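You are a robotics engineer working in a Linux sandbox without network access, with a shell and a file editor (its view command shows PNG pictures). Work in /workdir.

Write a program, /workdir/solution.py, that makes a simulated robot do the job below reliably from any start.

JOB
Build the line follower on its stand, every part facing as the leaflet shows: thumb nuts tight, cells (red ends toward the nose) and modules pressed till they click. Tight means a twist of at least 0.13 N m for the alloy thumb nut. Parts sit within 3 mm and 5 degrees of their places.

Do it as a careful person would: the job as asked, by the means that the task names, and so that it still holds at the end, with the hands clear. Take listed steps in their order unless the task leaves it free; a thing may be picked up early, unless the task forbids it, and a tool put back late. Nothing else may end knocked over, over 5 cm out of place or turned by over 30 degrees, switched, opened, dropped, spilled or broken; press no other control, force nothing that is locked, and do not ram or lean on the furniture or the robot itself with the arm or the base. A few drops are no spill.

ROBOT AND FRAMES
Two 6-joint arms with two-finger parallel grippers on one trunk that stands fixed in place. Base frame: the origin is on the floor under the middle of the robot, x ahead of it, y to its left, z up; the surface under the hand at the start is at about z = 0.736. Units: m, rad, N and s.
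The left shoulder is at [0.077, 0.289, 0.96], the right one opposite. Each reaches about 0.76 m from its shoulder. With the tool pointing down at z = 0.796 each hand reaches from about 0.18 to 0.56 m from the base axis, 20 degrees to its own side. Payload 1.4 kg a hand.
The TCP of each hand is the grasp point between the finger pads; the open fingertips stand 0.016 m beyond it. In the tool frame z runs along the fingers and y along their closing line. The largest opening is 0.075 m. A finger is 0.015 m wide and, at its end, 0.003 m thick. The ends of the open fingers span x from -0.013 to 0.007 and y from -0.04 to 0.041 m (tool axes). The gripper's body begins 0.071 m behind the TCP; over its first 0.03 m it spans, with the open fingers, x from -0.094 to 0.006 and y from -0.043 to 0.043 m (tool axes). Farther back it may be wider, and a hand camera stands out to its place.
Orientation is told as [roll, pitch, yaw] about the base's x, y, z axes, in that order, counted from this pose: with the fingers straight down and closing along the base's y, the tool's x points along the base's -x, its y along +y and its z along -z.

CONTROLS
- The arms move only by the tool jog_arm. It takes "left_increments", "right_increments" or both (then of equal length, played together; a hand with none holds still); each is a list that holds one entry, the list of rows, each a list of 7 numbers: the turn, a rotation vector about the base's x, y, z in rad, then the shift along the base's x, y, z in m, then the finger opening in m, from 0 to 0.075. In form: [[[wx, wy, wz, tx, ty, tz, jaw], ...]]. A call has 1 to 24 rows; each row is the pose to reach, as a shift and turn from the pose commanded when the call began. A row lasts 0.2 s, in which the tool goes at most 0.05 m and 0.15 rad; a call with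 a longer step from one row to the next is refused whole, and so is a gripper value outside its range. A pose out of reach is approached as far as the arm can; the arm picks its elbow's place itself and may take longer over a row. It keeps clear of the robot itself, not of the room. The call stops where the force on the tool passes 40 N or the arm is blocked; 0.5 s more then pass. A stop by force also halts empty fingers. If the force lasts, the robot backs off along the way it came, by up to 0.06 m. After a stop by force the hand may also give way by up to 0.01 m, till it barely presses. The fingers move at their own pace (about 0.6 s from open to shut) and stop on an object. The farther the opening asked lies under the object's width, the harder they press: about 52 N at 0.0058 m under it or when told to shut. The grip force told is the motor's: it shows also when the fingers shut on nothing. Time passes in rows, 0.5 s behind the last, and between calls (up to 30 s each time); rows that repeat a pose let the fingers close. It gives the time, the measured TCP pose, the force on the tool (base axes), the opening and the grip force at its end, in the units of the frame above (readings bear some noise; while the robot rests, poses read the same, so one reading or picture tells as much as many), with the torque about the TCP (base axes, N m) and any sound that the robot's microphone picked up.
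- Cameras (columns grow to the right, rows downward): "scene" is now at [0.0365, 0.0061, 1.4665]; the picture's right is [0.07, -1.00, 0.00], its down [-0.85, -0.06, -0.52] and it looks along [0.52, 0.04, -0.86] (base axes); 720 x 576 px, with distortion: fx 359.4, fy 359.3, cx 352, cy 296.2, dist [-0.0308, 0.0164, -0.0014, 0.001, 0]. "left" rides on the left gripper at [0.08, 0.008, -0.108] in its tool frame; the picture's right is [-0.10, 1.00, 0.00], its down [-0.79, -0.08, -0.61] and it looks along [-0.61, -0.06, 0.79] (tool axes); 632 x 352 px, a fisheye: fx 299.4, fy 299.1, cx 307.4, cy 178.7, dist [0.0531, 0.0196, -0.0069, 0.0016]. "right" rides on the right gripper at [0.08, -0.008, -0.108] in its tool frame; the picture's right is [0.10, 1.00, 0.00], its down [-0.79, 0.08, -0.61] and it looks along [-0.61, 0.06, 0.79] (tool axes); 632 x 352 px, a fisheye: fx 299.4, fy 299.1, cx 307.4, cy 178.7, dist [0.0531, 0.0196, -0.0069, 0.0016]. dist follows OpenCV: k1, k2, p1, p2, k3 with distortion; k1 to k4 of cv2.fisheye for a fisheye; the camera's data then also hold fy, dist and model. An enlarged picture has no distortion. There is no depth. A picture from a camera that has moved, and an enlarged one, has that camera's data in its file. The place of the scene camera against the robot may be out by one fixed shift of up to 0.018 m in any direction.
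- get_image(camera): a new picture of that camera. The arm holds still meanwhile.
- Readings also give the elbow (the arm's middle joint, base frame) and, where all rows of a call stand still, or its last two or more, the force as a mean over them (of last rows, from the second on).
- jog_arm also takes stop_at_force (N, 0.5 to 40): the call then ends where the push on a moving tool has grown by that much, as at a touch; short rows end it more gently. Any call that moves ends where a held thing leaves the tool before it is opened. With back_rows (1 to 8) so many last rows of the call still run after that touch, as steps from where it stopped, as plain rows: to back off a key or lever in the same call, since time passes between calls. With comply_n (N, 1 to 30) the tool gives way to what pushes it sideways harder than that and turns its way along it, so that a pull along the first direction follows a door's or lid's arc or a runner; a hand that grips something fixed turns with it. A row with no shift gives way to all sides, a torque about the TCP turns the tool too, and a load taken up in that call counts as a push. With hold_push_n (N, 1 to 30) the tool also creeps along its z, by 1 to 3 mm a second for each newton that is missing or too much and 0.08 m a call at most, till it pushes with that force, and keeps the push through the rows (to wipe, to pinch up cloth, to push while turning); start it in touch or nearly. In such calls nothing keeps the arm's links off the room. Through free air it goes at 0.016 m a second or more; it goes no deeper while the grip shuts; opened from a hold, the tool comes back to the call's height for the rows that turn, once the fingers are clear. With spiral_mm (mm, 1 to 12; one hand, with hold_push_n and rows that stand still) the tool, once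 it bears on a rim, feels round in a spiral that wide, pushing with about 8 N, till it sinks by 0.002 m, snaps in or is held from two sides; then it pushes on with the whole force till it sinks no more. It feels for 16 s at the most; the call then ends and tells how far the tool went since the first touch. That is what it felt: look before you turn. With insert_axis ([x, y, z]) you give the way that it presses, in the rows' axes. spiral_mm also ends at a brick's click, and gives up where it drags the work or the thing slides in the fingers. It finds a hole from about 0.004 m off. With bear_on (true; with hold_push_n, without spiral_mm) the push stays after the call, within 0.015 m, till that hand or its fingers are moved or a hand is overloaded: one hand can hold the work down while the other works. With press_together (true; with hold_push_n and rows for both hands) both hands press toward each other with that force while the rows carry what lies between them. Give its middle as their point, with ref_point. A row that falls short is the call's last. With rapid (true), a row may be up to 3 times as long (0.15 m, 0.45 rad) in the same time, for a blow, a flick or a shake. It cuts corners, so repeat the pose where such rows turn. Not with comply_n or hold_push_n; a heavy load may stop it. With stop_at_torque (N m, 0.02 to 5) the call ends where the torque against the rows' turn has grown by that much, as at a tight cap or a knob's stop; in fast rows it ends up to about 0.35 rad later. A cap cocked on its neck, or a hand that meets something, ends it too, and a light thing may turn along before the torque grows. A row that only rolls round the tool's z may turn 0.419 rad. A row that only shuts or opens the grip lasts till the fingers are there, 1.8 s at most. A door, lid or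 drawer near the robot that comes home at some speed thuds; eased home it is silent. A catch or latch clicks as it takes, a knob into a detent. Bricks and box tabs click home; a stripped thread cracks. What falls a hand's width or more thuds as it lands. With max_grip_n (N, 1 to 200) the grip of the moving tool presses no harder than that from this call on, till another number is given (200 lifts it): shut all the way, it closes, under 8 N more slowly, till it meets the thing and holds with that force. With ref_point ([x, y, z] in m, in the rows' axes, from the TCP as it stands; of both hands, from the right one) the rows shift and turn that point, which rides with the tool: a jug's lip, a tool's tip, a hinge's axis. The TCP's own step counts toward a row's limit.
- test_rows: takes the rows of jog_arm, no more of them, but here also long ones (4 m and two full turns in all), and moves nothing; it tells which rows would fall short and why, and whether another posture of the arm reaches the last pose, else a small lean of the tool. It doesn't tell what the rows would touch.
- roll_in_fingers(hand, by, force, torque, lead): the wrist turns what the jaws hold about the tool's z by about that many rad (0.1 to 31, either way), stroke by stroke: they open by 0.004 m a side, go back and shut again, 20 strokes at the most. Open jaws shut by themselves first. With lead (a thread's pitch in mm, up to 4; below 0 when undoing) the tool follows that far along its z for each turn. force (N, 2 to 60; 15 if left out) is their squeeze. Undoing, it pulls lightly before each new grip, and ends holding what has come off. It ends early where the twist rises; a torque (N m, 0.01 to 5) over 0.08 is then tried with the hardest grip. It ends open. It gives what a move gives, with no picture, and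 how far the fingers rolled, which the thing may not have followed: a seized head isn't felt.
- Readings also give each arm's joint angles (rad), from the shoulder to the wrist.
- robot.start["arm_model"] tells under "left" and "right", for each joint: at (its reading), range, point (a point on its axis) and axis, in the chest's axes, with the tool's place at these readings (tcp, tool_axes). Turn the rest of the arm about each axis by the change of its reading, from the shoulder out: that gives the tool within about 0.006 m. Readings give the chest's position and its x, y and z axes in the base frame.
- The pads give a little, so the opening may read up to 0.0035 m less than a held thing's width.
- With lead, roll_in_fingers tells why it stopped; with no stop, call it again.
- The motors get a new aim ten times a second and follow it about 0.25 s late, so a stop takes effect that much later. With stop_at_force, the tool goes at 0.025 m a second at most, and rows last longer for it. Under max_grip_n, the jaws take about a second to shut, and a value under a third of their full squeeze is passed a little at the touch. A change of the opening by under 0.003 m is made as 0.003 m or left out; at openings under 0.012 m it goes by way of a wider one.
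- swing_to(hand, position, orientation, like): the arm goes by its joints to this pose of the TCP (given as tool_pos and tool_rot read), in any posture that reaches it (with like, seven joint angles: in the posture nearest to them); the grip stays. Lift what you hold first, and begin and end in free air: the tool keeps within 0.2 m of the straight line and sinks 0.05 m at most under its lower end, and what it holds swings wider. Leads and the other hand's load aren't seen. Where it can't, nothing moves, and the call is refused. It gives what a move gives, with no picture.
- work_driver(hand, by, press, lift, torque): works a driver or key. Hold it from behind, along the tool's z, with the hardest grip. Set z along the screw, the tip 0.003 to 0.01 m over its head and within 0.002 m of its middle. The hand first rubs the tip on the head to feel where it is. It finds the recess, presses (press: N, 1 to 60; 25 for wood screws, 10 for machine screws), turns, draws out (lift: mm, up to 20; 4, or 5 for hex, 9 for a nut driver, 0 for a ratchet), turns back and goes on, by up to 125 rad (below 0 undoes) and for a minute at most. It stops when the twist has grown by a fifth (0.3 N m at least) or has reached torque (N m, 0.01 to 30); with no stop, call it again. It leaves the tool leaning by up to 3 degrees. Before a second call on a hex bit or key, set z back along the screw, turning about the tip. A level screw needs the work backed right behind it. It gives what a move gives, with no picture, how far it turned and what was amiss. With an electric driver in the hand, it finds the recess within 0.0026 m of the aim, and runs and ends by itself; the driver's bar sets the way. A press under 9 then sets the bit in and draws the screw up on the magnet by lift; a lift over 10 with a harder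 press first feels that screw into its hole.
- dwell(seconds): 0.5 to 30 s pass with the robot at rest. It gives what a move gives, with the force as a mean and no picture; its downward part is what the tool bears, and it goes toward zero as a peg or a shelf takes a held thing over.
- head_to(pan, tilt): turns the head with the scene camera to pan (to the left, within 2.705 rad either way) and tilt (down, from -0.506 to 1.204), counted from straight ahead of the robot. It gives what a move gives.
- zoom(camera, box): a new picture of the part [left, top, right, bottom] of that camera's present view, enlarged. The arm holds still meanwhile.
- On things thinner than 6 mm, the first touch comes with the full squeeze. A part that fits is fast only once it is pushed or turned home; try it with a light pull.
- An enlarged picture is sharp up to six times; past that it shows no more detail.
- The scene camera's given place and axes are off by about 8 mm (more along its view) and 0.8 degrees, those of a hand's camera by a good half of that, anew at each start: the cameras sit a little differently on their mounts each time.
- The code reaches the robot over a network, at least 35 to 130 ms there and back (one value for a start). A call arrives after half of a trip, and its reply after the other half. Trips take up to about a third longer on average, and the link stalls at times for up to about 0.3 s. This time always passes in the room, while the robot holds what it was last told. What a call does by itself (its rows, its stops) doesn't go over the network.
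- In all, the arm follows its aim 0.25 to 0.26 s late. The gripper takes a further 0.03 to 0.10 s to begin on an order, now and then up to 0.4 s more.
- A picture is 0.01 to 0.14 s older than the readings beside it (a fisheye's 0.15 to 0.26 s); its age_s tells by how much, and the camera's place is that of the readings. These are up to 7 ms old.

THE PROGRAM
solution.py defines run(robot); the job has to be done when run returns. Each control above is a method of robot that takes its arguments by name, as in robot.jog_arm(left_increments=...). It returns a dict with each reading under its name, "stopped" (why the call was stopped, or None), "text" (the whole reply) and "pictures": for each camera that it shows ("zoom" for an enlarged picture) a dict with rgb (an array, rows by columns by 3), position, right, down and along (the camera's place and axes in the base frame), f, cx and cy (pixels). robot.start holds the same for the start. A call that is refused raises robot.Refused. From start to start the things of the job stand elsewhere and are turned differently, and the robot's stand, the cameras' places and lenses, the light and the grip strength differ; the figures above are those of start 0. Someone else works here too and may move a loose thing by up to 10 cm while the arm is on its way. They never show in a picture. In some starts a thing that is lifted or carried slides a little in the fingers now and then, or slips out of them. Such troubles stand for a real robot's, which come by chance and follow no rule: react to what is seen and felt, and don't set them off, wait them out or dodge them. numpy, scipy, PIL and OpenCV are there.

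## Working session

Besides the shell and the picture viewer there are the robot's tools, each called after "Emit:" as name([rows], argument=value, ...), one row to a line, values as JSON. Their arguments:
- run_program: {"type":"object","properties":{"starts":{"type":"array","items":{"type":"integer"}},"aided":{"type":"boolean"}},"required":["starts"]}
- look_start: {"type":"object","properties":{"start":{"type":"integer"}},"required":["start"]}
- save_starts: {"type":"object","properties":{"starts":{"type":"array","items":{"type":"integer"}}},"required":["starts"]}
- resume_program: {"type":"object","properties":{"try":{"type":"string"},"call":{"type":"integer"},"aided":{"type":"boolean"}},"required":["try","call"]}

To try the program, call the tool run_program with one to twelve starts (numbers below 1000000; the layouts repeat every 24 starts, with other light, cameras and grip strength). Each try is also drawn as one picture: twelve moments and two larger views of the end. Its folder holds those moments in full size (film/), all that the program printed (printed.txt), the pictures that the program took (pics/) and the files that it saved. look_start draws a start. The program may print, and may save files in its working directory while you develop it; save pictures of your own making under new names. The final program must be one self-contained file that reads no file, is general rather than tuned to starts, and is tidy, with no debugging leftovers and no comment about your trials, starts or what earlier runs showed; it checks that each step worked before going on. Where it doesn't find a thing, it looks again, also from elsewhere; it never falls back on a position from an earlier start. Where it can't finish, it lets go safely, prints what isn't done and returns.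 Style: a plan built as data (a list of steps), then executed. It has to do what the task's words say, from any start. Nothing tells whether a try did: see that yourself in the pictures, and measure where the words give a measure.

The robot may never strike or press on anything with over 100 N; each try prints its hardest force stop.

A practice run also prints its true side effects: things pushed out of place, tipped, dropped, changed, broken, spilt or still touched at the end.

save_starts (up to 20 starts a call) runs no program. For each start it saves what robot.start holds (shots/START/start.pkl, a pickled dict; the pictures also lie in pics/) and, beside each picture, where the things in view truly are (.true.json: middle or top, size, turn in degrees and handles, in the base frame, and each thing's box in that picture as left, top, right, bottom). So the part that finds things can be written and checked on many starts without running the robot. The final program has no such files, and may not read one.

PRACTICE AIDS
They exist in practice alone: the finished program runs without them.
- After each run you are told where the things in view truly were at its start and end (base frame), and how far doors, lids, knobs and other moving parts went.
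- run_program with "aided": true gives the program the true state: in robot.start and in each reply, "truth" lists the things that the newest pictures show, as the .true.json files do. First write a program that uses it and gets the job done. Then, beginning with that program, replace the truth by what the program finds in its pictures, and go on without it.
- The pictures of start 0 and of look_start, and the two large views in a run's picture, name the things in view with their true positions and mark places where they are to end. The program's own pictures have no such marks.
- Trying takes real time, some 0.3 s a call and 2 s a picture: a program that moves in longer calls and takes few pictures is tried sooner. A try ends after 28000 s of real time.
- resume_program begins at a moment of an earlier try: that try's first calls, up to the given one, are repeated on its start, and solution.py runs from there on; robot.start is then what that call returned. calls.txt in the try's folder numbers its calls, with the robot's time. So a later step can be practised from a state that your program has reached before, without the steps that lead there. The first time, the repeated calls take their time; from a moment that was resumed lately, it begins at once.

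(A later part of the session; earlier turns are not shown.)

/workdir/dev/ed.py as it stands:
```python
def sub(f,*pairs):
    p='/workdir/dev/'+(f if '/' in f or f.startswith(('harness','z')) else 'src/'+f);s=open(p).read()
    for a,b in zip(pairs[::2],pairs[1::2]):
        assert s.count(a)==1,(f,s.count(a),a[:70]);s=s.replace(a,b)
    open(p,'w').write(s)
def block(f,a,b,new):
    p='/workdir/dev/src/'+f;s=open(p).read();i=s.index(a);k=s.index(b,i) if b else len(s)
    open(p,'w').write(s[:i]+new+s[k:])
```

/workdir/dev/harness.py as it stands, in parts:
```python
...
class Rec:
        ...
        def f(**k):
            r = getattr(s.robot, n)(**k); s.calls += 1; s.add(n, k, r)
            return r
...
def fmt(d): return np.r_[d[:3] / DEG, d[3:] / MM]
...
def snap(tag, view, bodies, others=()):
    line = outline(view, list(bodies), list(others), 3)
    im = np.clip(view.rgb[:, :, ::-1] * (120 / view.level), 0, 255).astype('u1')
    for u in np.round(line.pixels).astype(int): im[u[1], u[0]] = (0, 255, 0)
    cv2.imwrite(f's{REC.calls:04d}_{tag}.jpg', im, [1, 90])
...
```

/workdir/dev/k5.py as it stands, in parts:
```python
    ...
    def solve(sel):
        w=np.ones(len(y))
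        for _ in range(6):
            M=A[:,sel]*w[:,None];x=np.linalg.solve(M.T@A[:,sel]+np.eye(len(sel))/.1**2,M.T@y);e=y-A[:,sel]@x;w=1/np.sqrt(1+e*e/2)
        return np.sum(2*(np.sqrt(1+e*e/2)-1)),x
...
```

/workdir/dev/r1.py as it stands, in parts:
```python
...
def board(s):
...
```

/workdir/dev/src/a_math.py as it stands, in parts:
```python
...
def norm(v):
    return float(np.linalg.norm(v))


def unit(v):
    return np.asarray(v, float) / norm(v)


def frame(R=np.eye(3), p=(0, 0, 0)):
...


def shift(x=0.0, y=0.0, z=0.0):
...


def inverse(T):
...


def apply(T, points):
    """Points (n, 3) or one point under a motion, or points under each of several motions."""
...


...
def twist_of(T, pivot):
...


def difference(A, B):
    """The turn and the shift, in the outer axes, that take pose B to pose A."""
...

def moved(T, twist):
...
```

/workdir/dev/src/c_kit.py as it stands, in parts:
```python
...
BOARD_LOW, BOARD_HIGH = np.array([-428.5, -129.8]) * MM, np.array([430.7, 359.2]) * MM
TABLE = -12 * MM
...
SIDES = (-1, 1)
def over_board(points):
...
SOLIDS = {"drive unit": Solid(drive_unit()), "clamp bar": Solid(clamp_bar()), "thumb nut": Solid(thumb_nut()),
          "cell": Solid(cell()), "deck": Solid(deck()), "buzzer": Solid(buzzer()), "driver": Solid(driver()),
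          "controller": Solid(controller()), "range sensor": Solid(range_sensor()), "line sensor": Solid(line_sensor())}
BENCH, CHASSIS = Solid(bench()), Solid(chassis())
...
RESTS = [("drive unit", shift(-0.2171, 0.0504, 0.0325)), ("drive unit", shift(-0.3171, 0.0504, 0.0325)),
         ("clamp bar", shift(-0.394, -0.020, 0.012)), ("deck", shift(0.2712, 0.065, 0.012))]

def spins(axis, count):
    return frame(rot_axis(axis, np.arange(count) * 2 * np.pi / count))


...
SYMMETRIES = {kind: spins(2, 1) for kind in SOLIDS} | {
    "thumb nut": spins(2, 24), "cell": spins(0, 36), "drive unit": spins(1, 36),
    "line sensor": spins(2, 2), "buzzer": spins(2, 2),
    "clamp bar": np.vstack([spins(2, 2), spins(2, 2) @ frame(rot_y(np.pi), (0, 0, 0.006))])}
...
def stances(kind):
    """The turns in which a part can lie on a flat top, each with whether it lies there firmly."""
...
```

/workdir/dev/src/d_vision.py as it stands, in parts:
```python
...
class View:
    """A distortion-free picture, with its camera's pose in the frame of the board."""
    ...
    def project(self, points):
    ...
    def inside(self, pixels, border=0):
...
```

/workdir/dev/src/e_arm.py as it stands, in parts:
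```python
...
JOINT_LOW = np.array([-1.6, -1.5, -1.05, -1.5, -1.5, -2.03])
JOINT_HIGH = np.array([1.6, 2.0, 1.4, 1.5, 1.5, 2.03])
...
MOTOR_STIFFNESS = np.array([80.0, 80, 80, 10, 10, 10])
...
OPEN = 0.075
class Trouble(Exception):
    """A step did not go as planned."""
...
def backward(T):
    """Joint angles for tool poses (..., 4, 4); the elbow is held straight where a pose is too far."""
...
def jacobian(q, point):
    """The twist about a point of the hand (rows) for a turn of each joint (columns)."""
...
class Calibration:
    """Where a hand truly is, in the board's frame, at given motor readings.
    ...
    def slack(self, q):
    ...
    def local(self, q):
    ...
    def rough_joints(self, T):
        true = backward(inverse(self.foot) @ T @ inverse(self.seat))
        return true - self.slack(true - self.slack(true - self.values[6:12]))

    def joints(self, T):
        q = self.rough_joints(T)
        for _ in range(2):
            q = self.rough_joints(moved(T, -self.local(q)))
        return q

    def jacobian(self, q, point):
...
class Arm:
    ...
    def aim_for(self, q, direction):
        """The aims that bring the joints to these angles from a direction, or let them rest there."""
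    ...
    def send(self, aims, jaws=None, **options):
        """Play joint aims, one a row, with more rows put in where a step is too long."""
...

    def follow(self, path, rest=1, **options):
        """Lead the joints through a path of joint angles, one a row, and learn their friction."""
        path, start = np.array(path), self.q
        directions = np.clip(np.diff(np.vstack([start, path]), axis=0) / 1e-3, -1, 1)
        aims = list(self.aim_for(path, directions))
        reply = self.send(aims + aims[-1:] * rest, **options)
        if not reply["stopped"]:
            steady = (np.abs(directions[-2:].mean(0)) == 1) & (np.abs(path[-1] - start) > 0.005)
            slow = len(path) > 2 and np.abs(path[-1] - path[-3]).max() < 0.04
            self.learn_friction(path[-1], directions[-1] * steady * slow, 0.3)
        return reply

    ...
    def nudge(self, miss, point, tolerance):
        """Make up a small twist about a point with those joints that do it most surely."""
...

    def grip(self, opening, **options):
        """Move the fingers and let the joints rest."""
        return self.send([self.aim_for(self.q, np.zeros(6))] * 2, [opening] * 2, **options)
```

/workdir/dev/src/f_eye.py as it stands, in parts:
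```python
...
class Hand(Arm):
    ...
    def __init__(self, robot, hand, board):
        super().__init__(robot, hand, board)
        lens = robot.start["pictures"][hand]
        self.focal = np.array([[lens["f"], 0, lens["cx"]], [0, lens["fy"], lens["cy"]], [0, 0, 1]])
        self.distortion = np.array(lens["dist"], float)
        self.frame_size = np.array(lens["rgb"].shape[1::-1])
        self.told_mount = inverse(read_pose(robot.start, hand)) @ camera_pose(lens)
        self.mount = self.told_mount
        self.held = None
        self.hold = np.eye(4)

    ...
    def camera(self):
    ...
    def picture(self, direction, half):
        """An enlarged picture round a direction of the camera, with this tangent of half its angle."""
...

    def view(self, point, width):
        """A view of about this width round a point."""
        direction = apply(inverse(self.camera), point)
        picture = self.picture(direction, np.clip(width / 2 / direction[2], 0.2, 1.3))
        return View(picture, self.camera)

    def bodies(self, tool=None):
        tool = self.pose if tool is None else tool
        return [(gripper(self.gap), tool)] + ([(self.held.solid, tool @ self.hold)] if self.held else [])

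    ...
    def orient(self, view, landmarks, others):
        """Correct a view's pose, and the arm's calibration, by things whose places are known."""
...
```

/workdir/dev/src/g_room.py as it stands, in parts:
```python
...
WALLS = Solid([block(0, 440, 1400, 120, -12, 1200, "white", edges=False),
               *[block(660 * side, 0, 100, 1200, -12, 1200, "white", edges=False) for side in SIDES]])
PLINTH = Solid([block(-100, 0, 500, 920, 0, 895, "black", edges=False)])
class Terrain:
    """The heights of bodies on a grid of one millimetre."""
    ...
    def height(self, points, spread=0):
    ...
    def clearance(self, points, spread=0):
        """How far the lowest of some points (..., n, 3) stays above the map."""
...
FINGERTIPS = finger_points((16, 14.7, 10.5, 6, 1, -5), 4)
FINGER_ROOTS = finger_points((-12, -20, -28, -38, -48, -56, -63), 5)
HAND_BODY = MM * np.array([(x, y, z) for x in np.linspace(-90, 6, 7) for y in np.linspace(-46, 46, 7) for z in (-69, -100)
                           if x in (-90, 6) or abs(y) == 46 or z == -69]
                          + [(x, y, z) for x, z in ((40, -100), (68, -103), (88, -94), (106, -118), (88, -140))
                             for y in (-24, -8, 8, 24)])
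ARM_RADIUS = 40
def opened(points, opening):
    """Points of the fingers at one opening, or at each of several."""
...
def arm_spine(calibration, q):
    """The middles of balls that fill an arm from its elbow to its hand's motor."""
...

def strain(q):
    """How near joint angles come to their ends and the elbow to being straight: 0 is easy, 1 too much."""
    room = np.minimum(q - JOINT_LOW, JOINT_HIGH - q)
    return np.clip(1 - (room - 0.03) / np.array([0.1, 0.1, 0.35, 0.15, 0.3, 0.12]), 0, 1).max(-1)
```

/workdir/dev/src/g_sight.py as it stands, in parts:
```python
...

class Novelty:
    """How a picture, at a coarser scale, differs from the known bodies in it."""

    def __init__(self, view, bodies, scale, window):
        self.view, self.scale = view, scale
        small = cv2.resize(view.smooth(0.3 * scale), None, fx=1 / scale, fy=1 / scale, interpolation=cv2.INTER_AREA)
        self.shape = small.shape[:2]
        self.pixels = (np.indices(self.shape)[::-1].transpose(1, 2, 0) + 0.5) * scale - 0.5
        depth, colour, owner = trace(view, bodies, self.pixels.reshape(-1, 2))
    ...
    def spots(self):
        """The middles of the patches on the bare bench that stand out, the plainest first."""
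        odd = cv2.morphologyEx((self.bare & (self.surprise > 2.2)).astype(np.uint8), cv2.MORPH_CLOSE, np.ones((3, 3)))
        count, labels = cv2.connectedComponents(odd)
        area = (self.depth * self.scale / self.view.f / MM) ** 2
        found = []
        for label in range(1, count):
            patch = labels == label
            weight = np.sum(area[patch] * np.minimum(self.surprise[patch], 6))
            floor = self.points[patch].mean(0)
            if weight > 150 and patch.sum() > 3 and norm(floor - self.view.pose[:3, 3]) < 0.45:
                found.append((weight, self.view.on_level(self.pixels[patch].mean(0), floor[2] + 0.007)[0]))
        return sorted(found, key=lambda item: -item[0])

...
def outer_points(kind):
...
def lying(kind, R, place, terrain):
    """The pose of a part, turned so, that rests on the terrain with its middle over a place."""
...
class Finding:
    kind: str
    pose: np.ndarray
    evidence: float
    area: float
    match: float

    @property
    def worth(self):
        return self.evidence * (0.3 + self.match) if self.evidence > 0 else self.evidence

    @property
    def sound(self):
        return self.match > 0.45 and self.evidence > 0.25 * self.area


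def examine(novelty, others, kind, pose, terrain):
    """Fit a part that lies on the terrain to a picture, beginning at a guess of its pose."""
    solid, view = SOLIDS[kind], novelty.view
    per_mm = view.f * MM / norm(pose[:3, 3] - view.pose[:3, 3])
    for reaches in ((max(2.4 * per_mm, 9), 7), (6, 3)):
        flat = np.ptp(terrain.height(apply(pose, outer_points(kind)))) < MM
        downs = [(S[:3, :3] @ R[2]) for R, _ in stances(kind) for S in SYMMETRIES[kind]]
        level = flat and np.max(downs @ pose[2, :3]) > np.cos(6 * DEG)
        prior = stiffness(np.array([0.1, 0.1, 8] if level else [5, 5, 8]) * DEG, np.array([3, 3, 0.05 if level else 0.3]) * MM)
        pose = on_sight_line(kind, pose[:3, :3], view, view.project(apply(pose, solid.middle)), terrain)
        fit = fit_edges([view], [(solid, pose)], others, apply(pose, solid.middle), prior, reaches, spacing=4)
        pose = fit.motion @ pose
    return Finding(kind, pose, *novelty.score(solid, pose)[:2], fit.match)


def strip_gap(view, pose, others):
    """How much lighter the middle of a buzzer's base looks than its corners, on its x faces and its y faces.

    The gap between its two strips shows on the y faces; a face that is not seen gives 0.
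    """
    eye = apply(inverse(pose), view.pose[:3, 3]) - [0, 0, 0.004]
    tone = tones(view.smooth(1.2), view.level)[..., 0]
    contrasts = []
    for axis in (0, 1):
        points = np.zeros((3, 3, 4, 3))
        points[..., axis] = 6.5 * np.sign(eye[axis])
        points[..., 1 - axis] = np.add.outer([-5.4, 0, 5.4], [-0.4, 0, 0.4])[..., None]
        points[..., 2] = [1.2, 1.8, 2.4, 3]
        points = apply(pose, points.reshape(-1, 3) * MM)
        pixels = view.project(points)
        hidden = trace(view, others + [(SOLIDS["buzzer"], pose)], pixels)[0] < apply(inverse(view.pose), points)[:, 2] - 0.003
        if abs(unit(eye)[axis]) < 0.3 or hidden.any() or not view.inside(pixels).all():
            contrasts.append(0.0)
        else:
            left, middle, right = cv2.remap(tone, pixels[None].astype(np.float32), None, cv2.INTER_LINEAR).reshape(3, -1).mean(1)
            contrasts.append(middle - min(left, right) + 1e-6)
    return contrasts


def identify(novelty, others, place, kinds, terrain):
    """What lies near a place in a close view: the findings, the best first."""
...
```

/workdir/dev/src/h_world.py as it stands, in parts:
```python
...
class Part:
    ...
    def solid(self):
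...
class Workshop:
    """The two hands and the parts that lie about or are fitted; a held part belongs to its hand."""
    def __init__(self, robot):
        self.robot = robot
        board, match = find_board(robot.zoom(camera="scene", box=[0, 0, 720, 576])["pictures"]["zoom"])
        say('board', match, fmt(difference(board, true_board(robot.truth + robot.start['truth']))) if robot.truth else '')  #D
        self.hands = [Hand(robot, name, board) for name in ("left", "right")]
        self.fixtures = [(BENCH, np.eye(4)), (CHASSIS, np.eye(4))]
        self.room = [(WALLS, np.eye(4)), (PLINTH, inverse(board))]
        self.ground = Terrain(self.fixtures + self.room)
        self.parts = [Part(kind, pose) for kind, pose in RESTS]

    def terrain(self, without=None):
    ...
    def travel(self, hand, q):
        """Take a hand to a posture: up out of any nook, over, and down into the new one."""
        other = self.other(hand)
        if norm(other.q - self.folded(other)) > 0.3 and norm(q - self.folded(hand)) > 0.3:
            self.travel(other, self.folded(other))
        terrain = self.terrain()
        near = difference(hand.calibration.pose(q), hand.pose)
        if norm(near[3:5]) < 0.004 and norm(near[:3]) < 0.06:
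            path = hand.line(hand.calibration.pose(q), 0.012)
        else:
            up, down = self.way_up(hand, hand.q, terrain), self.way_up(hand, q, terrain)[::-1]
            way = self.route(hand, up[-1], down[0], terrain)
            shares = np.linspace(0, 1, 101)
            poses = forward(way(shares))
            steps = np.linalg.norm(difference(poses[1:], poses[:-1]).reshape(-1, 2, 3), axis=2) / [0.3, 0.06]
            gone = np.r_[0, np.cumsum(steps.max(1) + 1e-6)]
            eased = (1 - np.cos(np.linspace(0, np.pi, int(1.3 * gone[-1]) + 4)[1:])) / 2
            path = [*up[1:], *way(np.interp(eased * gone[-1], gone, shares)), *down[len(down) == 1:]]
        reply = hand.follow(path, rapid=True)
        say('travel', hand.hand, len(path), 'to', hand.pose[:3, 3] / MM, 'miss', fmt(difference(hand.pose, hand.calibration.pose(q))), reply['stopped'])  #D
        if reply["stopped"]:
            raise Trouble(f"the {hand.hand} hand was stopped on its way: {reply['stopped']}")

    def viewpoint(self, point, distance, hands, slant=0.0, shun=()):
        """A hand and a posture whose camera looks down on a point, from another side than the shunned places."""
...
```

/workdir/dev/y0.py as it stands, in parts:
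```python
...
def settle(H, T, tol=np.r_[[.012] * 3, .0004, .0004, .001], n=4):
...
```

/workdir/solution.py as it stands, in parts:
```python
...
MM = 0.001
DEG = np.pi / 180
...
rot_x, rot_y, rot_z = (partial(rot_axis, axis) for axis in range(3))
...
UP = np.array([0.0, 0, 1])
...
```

```bash
cd /workdir/dev; python3 - <<'E'
from ed import *
sub('g_sight.py','np.array([0.1, 0.1, 8] if level else [5, 5, 8]) * DEG, np.array([3, 3, 0.05 if level else 0.3]) * MM','np.array([0.15, 0.15, 8] if level else [5, 5, 8]) * DEG, np.array([3, 3, 0.15 if level else 0.4]) * MM',
'if abs(unit(eye)[axis]) < 0.3 or','if abs(unit(eye)[axis]) < 0.4 or',
'''        odd = cv2.morphologyEx((self.bare & (self.surprise > 2.2)).astype(np.uint8), cv2.MORPH_CLOSE, np.ones((3, 3)))''',
'''        odd = self.bare & (self.surprise > 2.2) & within_reach(self.points)
        odd = cv2.morphologyEx(odd.astype(np.uint8), cv2.MORPH_CLOSE, np.ones((3, 3)))''',
'''class Novelty:''','''def within_reach(points):
    """Whether places belong to that part of the bench where things may lie."""
    x, y = np.abs(points[..., 0]), points[..., 1]
    return (x < 0.59) & (y > -0.35) & (y < np.where(x > 0.225, 0.29, 0.16))


class Novelty:''')
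block('f_eye.py','    def view(self','    def bodies','''    def view(self, point, width):
        """A view of at least this width round a point."""
        direction = apply(inverse(self.camera), point)
        beyond = max(0.0, np.arctan2(abs(direction[1]), direction[2]) - 0.52)
        half = np.tan(min(beyond + np.arctan(width / 2 / norm(direction)), 0.92))
        return View(self.picture(direction, max(half, 0.2)), self.camera)

''')
sub('e_arm.py','''        return true - self.slack(true - self.slack(true - self.values[6:12]))

    def joints(self, T):
        q = self.rough_joints(T)
        for _ in range(2):
            q = self.rough_joints(moved(T, -self.local(q)))
        return q
''','''        return true - self.slack(true - self.values[6:12])

    def joints(self, T):
        q = self.rough_joints(T)
        for _ in range(2):
            true = backward(inverse(self.foot) @ moved(T, -self.local(q)) @ inverse(self.seat))
            q = true - self.slack(q)
        return q
''','''    def grip(self, opening, **options):
        """Move the fingers and let the joints rest."""
        return self.send([self.aim_for(self.q, np.zeros(6))] * 2, [opening] * 2, **options)''','''    def settle(self, T, point, tolerance, tries=3):
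        for _ in range(tries):
            miss = twist_of(T @ inverse(self.pose), point)
            if np.all(np.abs(miss) < tolerance):
                break
            self.nudge(miss, point, tolerance)

    def loaded(self, q, point, wrench):
        """What is to be added to the aims so that the tool bears on a point with this torque and force."""
        return self.calibration.jacobian(q, point).T @ wrench / MOTOR_STIFFNESS

    def heading(self, twist, point):
        """The way in which each joint turns for a twist; joints that hardly turn count for less."""
        return np.clip(2 * np.linalg.solve(self.calibration.jacobian(self.q, point), twist), -1, 1)

    def grip(self, opening):
        """Move the fingers and let the joints rest."""
        return self.send([self.aim_for(self.q, np.zeros(6))] * 2, [opening] * 2)''',
'''    def follow(self, path, rest=1, **options):
        """Lead the joints through a path of joint angles, one a row, and learn their friction."""
        path, start = np.array(path), self.q
        directions = np.clip(np.diff(np.vstack([start, path]), axis=0) / 1e-3, -1, 1)
        aims = list(self.aim_for(path, directions))
        reply = self.send(aims + aims[-1:] * rest, **options)
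''','''    def aims_along(self, start, path):
        directions = np.clip(np.diff(np.vstack([start, path]), axis=0) / 1e-3, -1, 1)
        return self.aim_for(np.array(path), directions), directions

    def follow(self, path, **options):
        """Lead the joints through a path of joint angles, one a row, and learn their friction."""
        start = self.q
        aims, directions = self.aims_along(start, path)
        reply = self.send([*aims, aims[-1]], **options)
''')
sub('h_world.py','''    kind: str
    pose: np.ndarray
    fitted: bool = False
''','''    kind: str
    pose: np.ndarray
    fitted: bool = False
    on_rest: bool = False
''','''        self.parts = [Part(kind, pose) for kind, pose in RESTS]
''','''        self.parts = [Part(kind, pose, on_rest=True) for kind, pose in RESTS]
        self.lost = [Part(kind, None) for kind in LOOSE]

    def landmarks(self, without=None):
        return self.fixtures + [part.body for part in self.parts if (part.fitted or part.on_rest) and part is not without]

    def clutter(self, without=None):
        return [part.body for part in self.parts if not (part.fitted or part.on_rest) and part is not without]

    def look(self, hand, point, width):
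        """A view round a point, with its camera's pose corrected by the landmarks in it."""
        view = hand.view(point, width)
        before = hand.pose  #D
        fit = hand.orient(view, self.landmarks(), self.clutter() + self.room)
        say('look', fit.match, int(fit.support), fmt(difference(hand.pose, before)))  #D
        snap('look', view, self.landmarks(), self.clutter() + hand.bodies())  #D
        return view
''','''        reply = hand.follow(path, rapid=True)
''','''        reply = hand.follow(path, rapid=True)
''')
sub('c_kit.py','''def spins''','''LOOSE = ["cell"] * 2 + ["thumb nut"] * 3 + ["line sensor"] * 2 + ["buzzer", "driver", "controller", "range sensor"]


def spins''')
E
cat > src/i_search.py <<'E'
# ----------------------------------------------------------------------------
# Searching for parts
# ----------------------------------------------------------------------------

SEARCH_GRID = np.mgrid[-0.58:0.585:0.01, -0.34:0.285:0.01, 0:0.005:0.01][..., 0].transpose(1, 2, 0)
SURVEY_DISTANCE = 0.29


def study(shop, hand, place, kinds, width, part=None):
    """Take a close view of a place and tell what lies there; a known part is first tried where it should be."""
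    view = hand.view(place, width)
    others = shop.landmarks(part) + [known.body for known in shop.parts if known is not part and not known.fitted
                                     and not known.on_rest] + hand.bodies()
    scale = max(2, round(view.f * MM / norm(place - view.pose[:3, 3])))
    novelty, terrain = Novelty(view, others, scale, 15), shop.terrain(part)
    findings = [] if part is None else [examine(novelty, others, part.kind, part.pose, terrain)]
    if part is None or not (part.on_rest and findings[0].match > 0.55):
        findings += identify(novelty, others, place, kinds, terrain)
    best = max(findings, key=lambda found: found.worth * (1.06 if part and found is findings[0] else 1), default=None)
    say('study', place / MM, [(f.kind[:4], int(np.degrees(np.arccos(np.clip(f.pose[2, 2], -1, 1)))), int(f.evidence), int(f.area), round(float(f.match), 2)) for f in ([best] + findings[:3] if best else [])])  #D
    snap('study', view, [(SOLIDS[best.kind], best.pose)] if best else others, others)  #D
    if best is None or not best.sound:
        return None, view
    if best.kind == "buzzer":
        best.pose = turned_buzzer(view, best.pose, others)[0]
    return best, view


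def turned_buzzer(view, pose, others):
    """A buzzer looks alike after a quarter turn but for its strips: its true pose, and whether this view tells."""
    across, along = strip_gap(view, pose, others)
    say('strips', across, along)  #D
    wrong = across > along + 0.06 if across else 0 != along < 0.04
    return (pose @ frame(rot_z(np.pi / 2)) if wrong else pose), bool(across or along)


def take_stock(shop, hand, view):
    """Find lost parts among the things that stand out in a wide view; gives the cells of the search grid it covers."""
    novelty = Novelty(view, shop.landmarks() + shop.clutter() + shop.room + hand.bodies(), 2, 8)

    def in_sight(points):
        x, y, z = np.moveaxis(apply(inverse(view.pose), points), -1, 0)
        return (np.abs(x) < 0.85 * z) & (y > -1.4 * z) & (np.linalg.norm(points - view.pose[:3, 3], axis=-1) < 0.42)

    for _, spot in novelty.spots()[:16]:
        known = any(np.min(np.linalg.norm(apply(part.pose, outer_points(part.kind))[:, :2] - spot[:2], axis=1)) < 0.012
                    for part in shop.parts)
        if not shop.lost or known or not in_sight(spot):
            continue
        kinds = {part.kind for part in shop.lost + shop.parts if not (part.fitted or part.on_rest)}
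        found, _ = study(shop, hand, spot, sorted(kinds), 0.2 if "deck" in kinds else 0.1)
        for part in [part for part in shop.lost if found and part.kind == found.kind][:1]:
            part.pose = found.pose
            shop.lost.remove(part)
            shop.parts.append(part)
    open_ground = cv2.erode((novelty.depth > 0.15).astype(np.uint8), np.ones((9, 9))) > 0
    pixels = view.project(SEARCH_GRID + [0, 0, 0.005])
    at = tuple(np.clip(pixels / 2, 0, np.array(novelty.shape[::-1]) - 1).astype(int).T[::-1].transpose(0, 2, 1))
    unhidden = np.linalg.norm(novelty.points[at] - SEARCH_GRID, axis=-1) < 0.03
    return view.inside(pixels, 10) & open_ground[at] & unhidden & in_sight(SEARCH_GRID)


def survey(shop, hand, q, point):
    hand.jaw = 0.015
    shop.travel(hand, q)
    return take_stock(shop, hand, shop.look(hand, point, 0.66))


def search(shop, first_views=()):
    """Look, from ever new places, where lost parts are likeliest to be, until all are found."""
    free = within_reach(SEARCH_GRID) & (Terrain([], shop.ground).height(SEARCH_GRID) < 0.01)
    x, y = SEARCH_GRID[..., 0], SEARCH_GRID[..., 1]
    hope = np.where((np.abs(x) < 0.51) & (y > -0.29) & (y < 0.18), 1.0, 0.15)
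    for part in shop.lost:
        if part.pose is not None:
            hope += 20 * np.exp(-np.sum((SEARCH_GRID - part.middle)[..., :2] ** 2, axis=-1) / 0.11 ** 2)
    hope, cameras = hope * free, []
    for hand, point in first_views:
        hope[survey(shop, hand, shop.viewpoint(point, SURVEY_DISTANCE, [hand])[1], point)] *= 0.05
    for turn in range(16):
        if not shop.lost:
            return
        point = SEARCH_GRID[np.unravel_index(np.argmax(cv2.GaussianBlur(hope, (0, 0), 5) * free), hope.shape)]
        hope *= 1 - 0.5 * np.exp(-np.sum((SEARCH_GRID - point) ** 2, axis=-1) / 0.06 ** 2)
        try:
            hand, q = shop.viewpoint(point, SURVEY_DISTANCE - 0.05 * (turn > 5), shop.hands, 0.4 * (turn > 5), cameras)
        except Trouble:
            continue
        hope[survey(shop, hand, q, point)] *= 0.05
        cameras = cameras[-3:] + [hand.camera[:3, 3]]
    if shop.lost:
        raise Trouble("not found: " + ", ".join(part.kind for part in shop.lost))


def lose(shop, part):
    if part in shop.parts:
        shop.parts.remove(part)
    part.on_rest = part.fitted = False
    shop.lost.append(part)


def check_on(shop, hand, part):
    """Look at a part that a hand hovers over; it counts as lost if it is not there."""
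    wide = shop.look(hand, part.middle, 0.4)
    found, view = study(shop, hand, part.middle, [part.kind], norm(part.solid.high - part.solid.low) + 0.05, part)
    if found:
        part.pose = found.pose
    else:
        lose(shop, part)
        take_stock(shop, hand, wide)
E
cat > src/j_grips.py <<'E'
# ----------------------------------------------------------------------------
# Ways to grip the parts, and journeys from where they lie to where they belong
# ----------------------------------------------------------------------------


@dataclass(frozen=True)
class Pinch:
    """Two opposite faces of a part (mm): where they lie along an axis, and, in the other two axes,
    the rectangle that the pads can bear on and the places for the fingertips, each with a cost."""
    axis: int
    faces: tuple
    patch: tuple
    anchors: tuple


def board_pinches(width, length):
    def anchors(half):
        return (0, 9.3, 0), (-0.4 * half, 9.3, 0.4), (0.4 * half, 9.3, 0.4)
    return [Pinch(0, (-width / 2, width / 2), (-length / 2, length / 2, 8.5, 10.1), anchors(min(length, 28) / 2)),
            Pinch(1, (-length / 2, length / 2), (-width / 2, width / 2, 8.5, 10.1), anchors(width / 2))]


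PINCHES = {
    "line sensor": board_pinches(16, 24), "buzzer": board_pinches(16, 16), "driver": board_pinches(20, 28),
    "controller": [board_pinches(18, 45)[0], Pinch(1, (-23.5, 22.5), (-4, 4, 8.5, 11), ((0, 9.7, 1),))],
    "range sensor": [Pinch(1, (-22.5, 22.5), (3.1, 4.7, 10.1, 30.9), ((3.9, 16, 0), (3.9, 20.5, 0), (3.9, 25, 0.3))),
                     Pinch(0, (-8.2, 4.7), (7, 19, 15, 26), ((11, 20.5, 1.5),)),
                     Pinch(0, (-8.2, 4.7), (-19, -7, 15, 26), ((-11, 20.5, 1.5),))],
    "thumb nut": [Pinch(0, (-8.9, 8.9), (0, 0, 3, 12), ((0, 7.5, 0), (0, 5, 0.1), (0, 10, 0.1)))],
    "cell": [Pinch(1, (-9, 9), (-25, 25, 0, 0), ((0, 0, 0),))],
    "drive unit": [Pinch(0, (-12.3, 12.3), (-50, -2, 0, 0), ((-36, 0, 0),)),
                   Pinch(0, (-30, 30), (-64.5, -58.5, 0, 0), ((-61.5, 0, 0),)),
                   Pinch(1, (-65.5, -57.5), (-10, 10, 15, 28), ((0, 22, 0),))],
    "clamp bar": [Pinch(0, (-9, 9), (-42, 42, 0, 6), ((0, 3, 0), *[(y, 3, abs(y) / 60) for y in (-28, -20, 20, 28)]))],
    "deck": [Pinch(1, (-29, 29), (-74, 74, 0, 3), ((0, 1.5, 0), (-20, 1.5, 0.6), (20, 1.5, 0.6)))],
}
ROOMS = ((8 * MM, 0.0), (5 * MM, 0.3), (2.5 * MM, 1.2))
STOP_COST = 4.0


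@dataclass
class Grips:
    """Poses of the tool in a part's frame."""
    poses: np.ndarray
    widths: np.ndarray
    costs: np.ndarray


def pierces(solid, points):
    """Whether any of some points (..., n, 3) is inside a solid."""
    return np.any([np.any(np.all(points @ solid.planes[a:b, :3].T < solid.planes[a:b, 3], axis=-1), axis=-1)
                   for a, b in zip(solid.plane_at, solid.plane_at[1:])], axis=0)


@cache
def grips_of(kind):
    poses, widths, costs = [], [], []
    for pinch in PINCHES[kind]:
        closing, flat = np.eye(3)[pinch.axis], np.delete(np.eye(3), pinch.axis, 0)
        middle, width = closing * np.mean(pinch.faces) * MM, np.ptp(pinch.faces) * MM
        u0, u1, v0, v1 = pinch.patch
        patch = np.mgrid[u0:u1 + 0.1:0.5, v0:v1 + 0.1:0.5].reshape(2, -1).T * MM @ flat + middle
        for angle, side, (u, v, cost) in itertools.product(np.arange(36) * 10 * DEG, SIDES, pinch.anchors):
            along = -np.array([np.sin(angle), np.cos(angle)]) @ flat
            R = np.c_[np.cross(side * closing, along), side * closing, along]
            least = np.inf
            for past in (0, 2, 4.5, 8):
                pose = frame(R, np.array([u, v]) * MM @ flat + middle - R @ [-MM, 0, (15.5 - past) * MM])
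                x, _, z = apply(inverse(pose), patch).T / MM
                on_pad = (z < 14.3) & (z > -8) & (x < 5.5) & (x > -5.3 + 0.82 * (z - 14.7))
                length = np.sqrt(12 * (x[on_pad].var() + z[on_pad].var())) if on_pad.any() else 0
                deep = 15.5 - z[on_pad].min() if on_pad.any() else 0
                total = cost + 7 / max(length, 0.1) + 3 / max(deep, 0.1)
                if length > 4 and deep > 3 and total < least - 0.05:
                    least = total
                    poses, widths, costs = poses + [pose], widths + [width], costs + [total]
    poses, widths, costs = np.array(poses), np.array(widths), np.array(costs)
    fingers = opened(np.vstack([FINGERTIPS, FINGER_ROOTS]), widths + 0.002)
    free = ~(pierces(SOLIDS[kind], apply(poses, fingers)) | pierces(SOLIDS[kind], apply(poses, HAND_BODY + 0.004 * UP)))
    return Grips(poses[free], widths[free], costs[free])


def holds(hand, kind, pose, grips, terrain, leeway=0.0):
    """For each likeness of a pose (rows) and each grip (columns): what it costs to hold the part there
    (infinite where it cannot be done), and how far the fingers may open."""
    tools = (pose @ SYMMETRIES[kind])[:, None] @ grips.poses
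    costs, openings = np.full(tools.shape[:2], np.inf), np.zeros(tools.shape[:2])
    at = np.array(np.nonzero((tools[..., 2, 2] < -0.45) & (np.abs(tools[..., 2, 1]) < 0.62)))
    at = at[:, terrain.clearance(apply(tools[tuple(at)], HAND_BODY[-32:]), 7) > 0.004 - 3 * leeway]
    q = hand.calibration.rough_joints(tools[tuple(at)] + np.multiply.outer([0, 0.03], shift(z=1) - np.eye(4))[:, None])
    effort = strain(q, 50 * leeway).max(0)
    at, q, effort = at[:, effort < 1], q[0, effort < 1], effort[effort < 1]
    if not len(q):
        return costs, openings
    tool, width = tools[tuple(at)], grips.widths[at[1]]
    body = terrain.clearance(apply(tool, HAND_BODY), 7) - 0.004 + 3 * leeway
    body = np.minimum(body, terrain.clearance(arm_spine(hand.calibration, q), ARM_RADIUS + 5) - ARM_RADIUS * MM + 10 * leeway)
    cost = (3 * effort ** 2 + (np.arccos(-tool[:, 2, 2]) / 0.8) ** 2 + 3 * tool[:, 2, 1] ** 2
            + np.where(body > 0, np.clip(1 - body / 0.01, 0, 1), np.inf))
    tips = terrain.clearance(apply(tool, opened(FINGERTIPS, width + 0.001)))
    for room, price in ROOMS[::-1]:
        opening = np.minimum(width + 2 * room, OPEN)
        tips = np.minimum(tips, terrain.clearance(apply(tool, opened(FINGERTIPS, opening)), 0 if leeway else 1))
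        roots = terrain.clearance(apply(tool, opened(FINGER_ROOTS, opening)), 2 if leeway else 3)
        total = cost + price + np.where(np.minimum(tips, roots - MM) > 0.4 * MM - leeway, np.clip(1 - tips / 0.002, 0, 2), np.inf)
        better = total < costs[tuple(at)]
        costs[tuple(at[:, better])], openings[tuple(at[:, better])] = total[better], opening[better]
    return costs, openings


def free_places(kind, terrain):
    """A few places before the chassis where a part can be put down, with level ground and room round them."""
    radius = int(np.max(np.linalg.norm(SOLIDS[kind].corners - SOLIDS[kind].middle, axis=1)) / MM) + 8
    cells = np.mgrid[-0.3:0.31:0.01, -0.31:-0.04:0.01, 0:0.005:0.01].reshape(3, -1).T
    level = np.where(over_board(cells), 0, TABLE)
    to_edge = np.abs(cells[:, 1] - BOARD_LOW[1]) / MM
    cost = np.where((to_edge > radius) & (terrain.height(cells, radius) < level + MM), 0.0, np.inf)
    for reach, price in ((25, 1.0), (50, 0.5)):
        cost += price * np.clip((terrain.height(cells, radius + reach) - level) / 0.02, 0, 1.5)
    places = []
    for x in (0.02, 0.17, -0.15):
        best = np.argmin(cost + np.linalg.norm(cells - [x, -0.19, 0], axis=1) / 0.08)
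        if np.isfinite(cost[best]):
            places.append(cells[best])
            cost[np.linalg.norm(cells - cells[best], axis=1) < 0.06] = np.inf
    return places


class Journey:
    """The cheapest way to bring a part to its goal, with as many stops on the bench for a new grip as it takes."""

    def __init__(self, shop, part, goal):
        self.hands, self.part, self.terrain = shop.hands, part, shop.terrain(part)
        self.grips, self.stops, self.remaining = grips_of(part.kind), [goal], np.zeros(1)
        self.onward = {hand: self.costs(hand, goal).min(0) + self.grips.costs for hand in self.hands}

    def costs(self, hand, pose):
        return holds(hand, self.part.kind, pose, self.grips, self.terrain)[0]

    def chart(self):
        """Work out what the rest of the journey costs from each way of lying at each free place."""
        kind = self.part.kind
        for place in free_places(kind, self.terrain):
            for R, firm in stances(kind):
                same = sum(norm(R @ S[:3, :3] @ R.T @ UP - UP) < 0.01 for S in SYMMETRIES[kind])
                self.stops += [lying(kind, rot_z(yaw) @ R, place, self.terrain)
                               for yaw in np.arange(0, 2 * np.pi / same - 0.01, 30 * DEG) if firm]
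        tables = {hand: np.array([self.costs(hand, stop).min(0) for stop in self.stops]) for hand in self.hands}
        self.remaining = np.r_[0, np.full(len(self.stops) - 1, np.inf)]
        for _ in range(4):
            self.remaining[1:] = STOP_COST + np.min([(tables[hand][1:] + self.onward[hand]).min(1) for hand in self.hands], 0)
            self.onward = {hand: (tables[hand] + self.remaining[:, None]).min(0) + self.grips.costs for hand in self.hands}

    def best_start(self):
        """The cost of the journey from where the part lies, and the hand, grip, width and opening to begin with."""
        choices = []
        for hand in self.hands:
            costs, openings = holds(hand, self.part.kind, self.part.pose, self.grips, self.terrain)
            likeness, k = np.unravel_index(np.argmin(costs + self.onward[hand]), costs.shape)
            choices.append((costs[likeness, k] + self.onward[hand][k], hand,
                            SYMMETRIES[self.part.kind][likeness] @ self.grips.poses[k], self.grips.widths[k],
                            openings[likeness, k]))
        return min(choices, key=lambda choice: choice[0])

    def start(self):
        if self.best_start()[0] > STOP_COST + 3 and len(self.stops) == 1:
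            self.chart()
        cost, *start = self.best_start()
        if not np.isfinite(cost):
            raise Trouble(f"there is no way to grip the {self.part.kind}")
        say('start', self.part.kind, cost, start[0].hand, 'width', start[2] / MM, start[3] / MM, 'along', (self.part.pose @ start[1])[:3, 2], 'tip', apply(start[1], np.array([0, 0, .016])) / MM, len(self.stops))  #D
        return start

    def next_stop(self, hand):
        """Where the hand takes the part as it holds it now: the pose, whether it is the goal, and how far to open."""
        grip, best = Grips(inverse(hand.hold)[None], np.array([hand.width]), np.zeros(1)), (np.inf,)
        for k in np.argsort(self.remaining):
            if self.remaining[k] >= best[0]:
                break
            costs, openings = holds(hand, self.part.kind, self.stops[k], grip, self.terrain, 1.5 * MM)
            likeness = np.argmin(costs)
            if costs.min() + self.remaining[k] < best[0]:
                best = (costs.min() + self.remaining[k], self.stops[k] @ SYMMETRIES[self.part.kind][likeness], k == 0,
                        openings[likeness, 0])
        if len(best) == 1 and len(self.stops) == 1:
            self.chart()
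            return self.next_stop(hand)
        if len(best) == 1:
            raise Trouble(f"there is no place to put the {self.part.kind} down")
        say('stop', best[0], best[2], apply(best[1], self.part.solid.middle) / MM, 'tilt', np.degrees(np.arccos(np.clip(best[1][2, 2], -1, 1))), 'along', (best[1] @ inverse(hand.hold))[:3, 2], best[3] / MM)  #D
        return best[1:]
E
python3 - <<'E'
from ed import *
block('g_room.py','def strain',None,'''def strain(q, leeway=0.0):
    """How near joint angles come to their ends and the elbow to being straight: 0 is easy, 1 too much."""
    room = np.minimum(q - JOINT_LOW, JOINT_HIGH - q) - 0.06 + leeway * np.array([0.8, 0.8, 2, 0.8, 0.8, 0.8])
    return np.clip(1 - room / np.array([0.1, 0.1, 0.35, 0.15, 0.3, 0.12]), 0, 1).max(-1)
''')
sub('f_eye.py','''        self.held = None
        self.hold = np.eye(4)''','''        self.held, self.hold, self.width = None, np.eye(4), 0.0''')
E
cat > u4.py <<'E'
from sv import *
from r1 import board
def say(*a,**k): pass
class FH:
    def __init__(s,name,B): s.hand=name;s.side=1 if name=='left' else -1;s.calibration=Calibration(inverse(B)@shift(.06,.3*s.side,.96))
def fake(s):
    B=board(s);w=Workshop.__new__(Workshop);w.hands=[FH(h,B) for h in('left','right')];w.fixtures=[(BENCH,np.eye(4)),(CHASSIS,np.eye(4))];w.room=[(WALLS,np.eye(4)),(PLINTH,inverse(B))]
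    w.ground=Terrain(w.fixtures+w.room);w.parts=[Part(k,p,on_rest=True) for k,p in RESTS];return w
def mm(x,y,z,yaw=0): return frame(rot_z(yaw),np.array([x,y,z])*MM)
GOALS=[('drive unit',mm(114,-8.4,36.5)),('drive unit',mm(114,8.4,36.5,np.pi)),('clamp bar',mm(114,0,48.8)),('thumb nut',mm(114,0,54.8)),('cell',mm(12.25,17.5,35)),('cell',mm(12.25,-17.5,35)),('deck',mm(12,0,54)),('thumb nut',mm(-48,0,57)),('thumb nut',mm(72,0,57)),('buzzer',mm(-19,0,59.5)),('driver',mm(10,0,59.5)),('controller',mm(41,0,59.5)),('range sensor',mm(-78.1,0,26.5)),('line sensor',mm(-114.1,29,26.5)),('line sensor',mm(-114.1,-29,26.5))]
if __name__=='__main__':
  t0=time.time();print({k:len(grips_of(k).poses) for k in SOLIDS},time.time()-t0)
  for s in range(24):
    w=fake(s);o=[]
    for k,g in GOALS:
        part=next((p for p in w.parts if p.kind==k and not p.fitted),None) or Part(k,None)
        J=Journey(w,part,g);c=min(J.onward[h].min() for h in w.hands)
        if part.pose is not None:
            src=min((J.costs(h,part.pose)+J.grips.costs).min() for h in w.hands);o.append('%.1f/%.1f/%.0f'%(src,c,J.best_start()[0]))
        else: o.append('%.1f'%c);w.parts.append(part)
        part.pose=g;part.fitted=True
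    print(s,*o)
E
time python3 u4.py 2>&1 | tail -30
```

```text
{'drive unit': 462, 'clamp bar': 1080, 'thumb nut': 612, 'cell': 188, 'deck': 576, 'buzzer': 1568, 'driver': 1570, 'controller': 916, 'range sensor': 1128, 'line sensor': 1576} 1.5075273513793945
0 0.5/0.5/1 0.5/1.7/2 0.6/1.4/2 1.8 1.1 0.8 inf/0.8/inf 1.2 1.6 0.8 0.8 1.2 0.8 0.8 0.7
1 0.5/0.5/1 0.5/0.5/2 0.7/1.2/inf 1.2 0.7 0.7 0.7/0.7/1 1.2 1.2 0.8 0.7 1.1 0.5 1.1 0.8
2 0.5/0.5/1 0.5/0.5/2 0.7/1.2/inf 1.2 0.7 0.7 0.7/0.7/1 1.2 1.2 0.8 0.7 1.1 0.5 0.9 0.8
3 1.8/0.5/2 1.6/1.6/inf 0.8/1.2/inf 1.2 1.0 0.8 1.8/0.7/3 1.6 1.2 1.1 0.9 1.1 1.7 1.5 1.1
4 0.5/0.5/1 0.5/2.4/4 0.7/1.5/2 2.0 1.2 0.8 inf/0.9/inf 1.2 1.9 0.9 0.9 1.2 0.5 0.8 0.8
5 0.5/0.5/1 0.5/2.0/4 0.7/1.4/2 1.6 1.2 0.9 inf/0.9/inf 1.2 1.9 0.9 1.0 1.4 0.5 0.8 0.8
6 0.5/0.5/1 0.5/2.7/inf 0.7/1.5/3 2.1 1.4 1.1 inf/1.1/inf 1.2 2.2 1.0 1.1 1.4 0.5 0.8 0.8
7 0.5/0.5/1 0.5/2.0/2 0.6/1.4/3 2.2 1.1 0.9 inf/0.9/inf 1.2 2.2 0.9 0.9 1.4 0.8 0.8 0.7
8 0.5/0.5/1 0.5/2.4/4 0.7/1.6/2 2.0 1.2 0.8 inf/0.9/inf 1.2 1.7 0.9 0.9 1.2 0.5 0.8 0.8
9 0.5/0.5/1 0.5/1.7/inf 0.7/1.2/5 1.2 1.2 1.1 inf/1.0/inf 1.7 1.3 1.4 1.1 1.2 1.0 0.9 0.8
10 0.5/0.5/1 0.5/1.8/4 0.6/1.2/5 1.3 1.1 0.7 inf/0.7/inf 1.3 1.4 1.1 0.9 1.2 0.8 0.8 0.8
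11 1.8/0.5/2 1.8/1.4/inf 1.0/1.3/4 1.5 1.8 1.5 0.7/1.4/2 2.2 1.6 1.9 1.7 1.4 3.7 1.5 0.9
12 0.5/0.5/0 0.5/1.6/2 0.7/1.4/2 1.3 0.8 0.7 inf/0.7/inf 1.2 1.2 0.8 0.8 1.1 0.5 0.8 0.7
13 1.8/0.5/3 1.8/1.1/inf 0.8/1.2/inf 1.2 1.2 1.1 0.8/1.0/1 2.2 1.2 1.1 1.1 1.2 3.8 1.5 1.1
14 0.5/0.5/1 0.5/0.7/inf 0.7/1.2/4 1.2 1.1 0.8 0.7/0.9/1 1.6 1.2 1.0 0.9 1.1 1.0 0.9 0.8
15 0.5/0.5/1 0.5/2.3/3 0.7/1.6/2 1.9 0.9 0.8 inf/0.7/inf 1.2 1.6 0.8 0.8 1.2 0.5 0.8 0.8
16 1.6/0.5/2 1.6/0.8/inf 0.8/1.2/3 1.2 1.3 1.1 0.7/1.1/2 2.0 1.2 1.4 1.1 1.2 3.3 1.3 0.9
17 0.6/0.5/2 0.6/0.8/inf 0.7/1.2/inf 1.2 1.2 0.8 0.7/0.9/1 1.7 1.2 1.1 0.9 1.2 1.4 1.3 0.8
18 0.5/0.5/1 0.5/1.8/2 0.7/1.4/2 1.6 0.8 0.8 inf/0.7/inf 1.2 1.3 0.8 0.8 1.2 0.5 0.8 0.7
19 0.5/0.5/0 0.5/1.3/1 0.7/1.4/2 1.3 0.8 0.7 inf/0.7/inf 1.2 1.2 0.8 0.8 1.1 0.5 0.8 0.7
20 0.5/0.5/1 0.5/2.3/2 0.6/1.4/2 1.9 1.1 0.8 inf/0.9/inf 1.2 1.7 0.8 0.9 1.2 0.7 0.8 0.7
21 0.5/0.5/0 0.5/1.7/2 0.7/1.4/2 1.4 0.8 0.8 inf/0.7/inf 1.2 1.2 0.8 0.8 1.1 0.5 0.8 0.7
22 0.5/0.5/1 0.5/1.9/inf 0.6/1.3/4 1.6 1.5 1.1 inf/1.0/inf 1.4 1.6 1.1 1.2 1.4 0.8 0.9 0.8
23 0.5/0.5/1 0.5/1.8/4 0.7/1.4/2 1.6 1.1 0.8 1.1/0.8/3 1.2 1.6 0.8 0.9 1.2 0.5 0.8 0.8
real	0m36.106s
user	0m35.621s
sys	0m0.274s
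```

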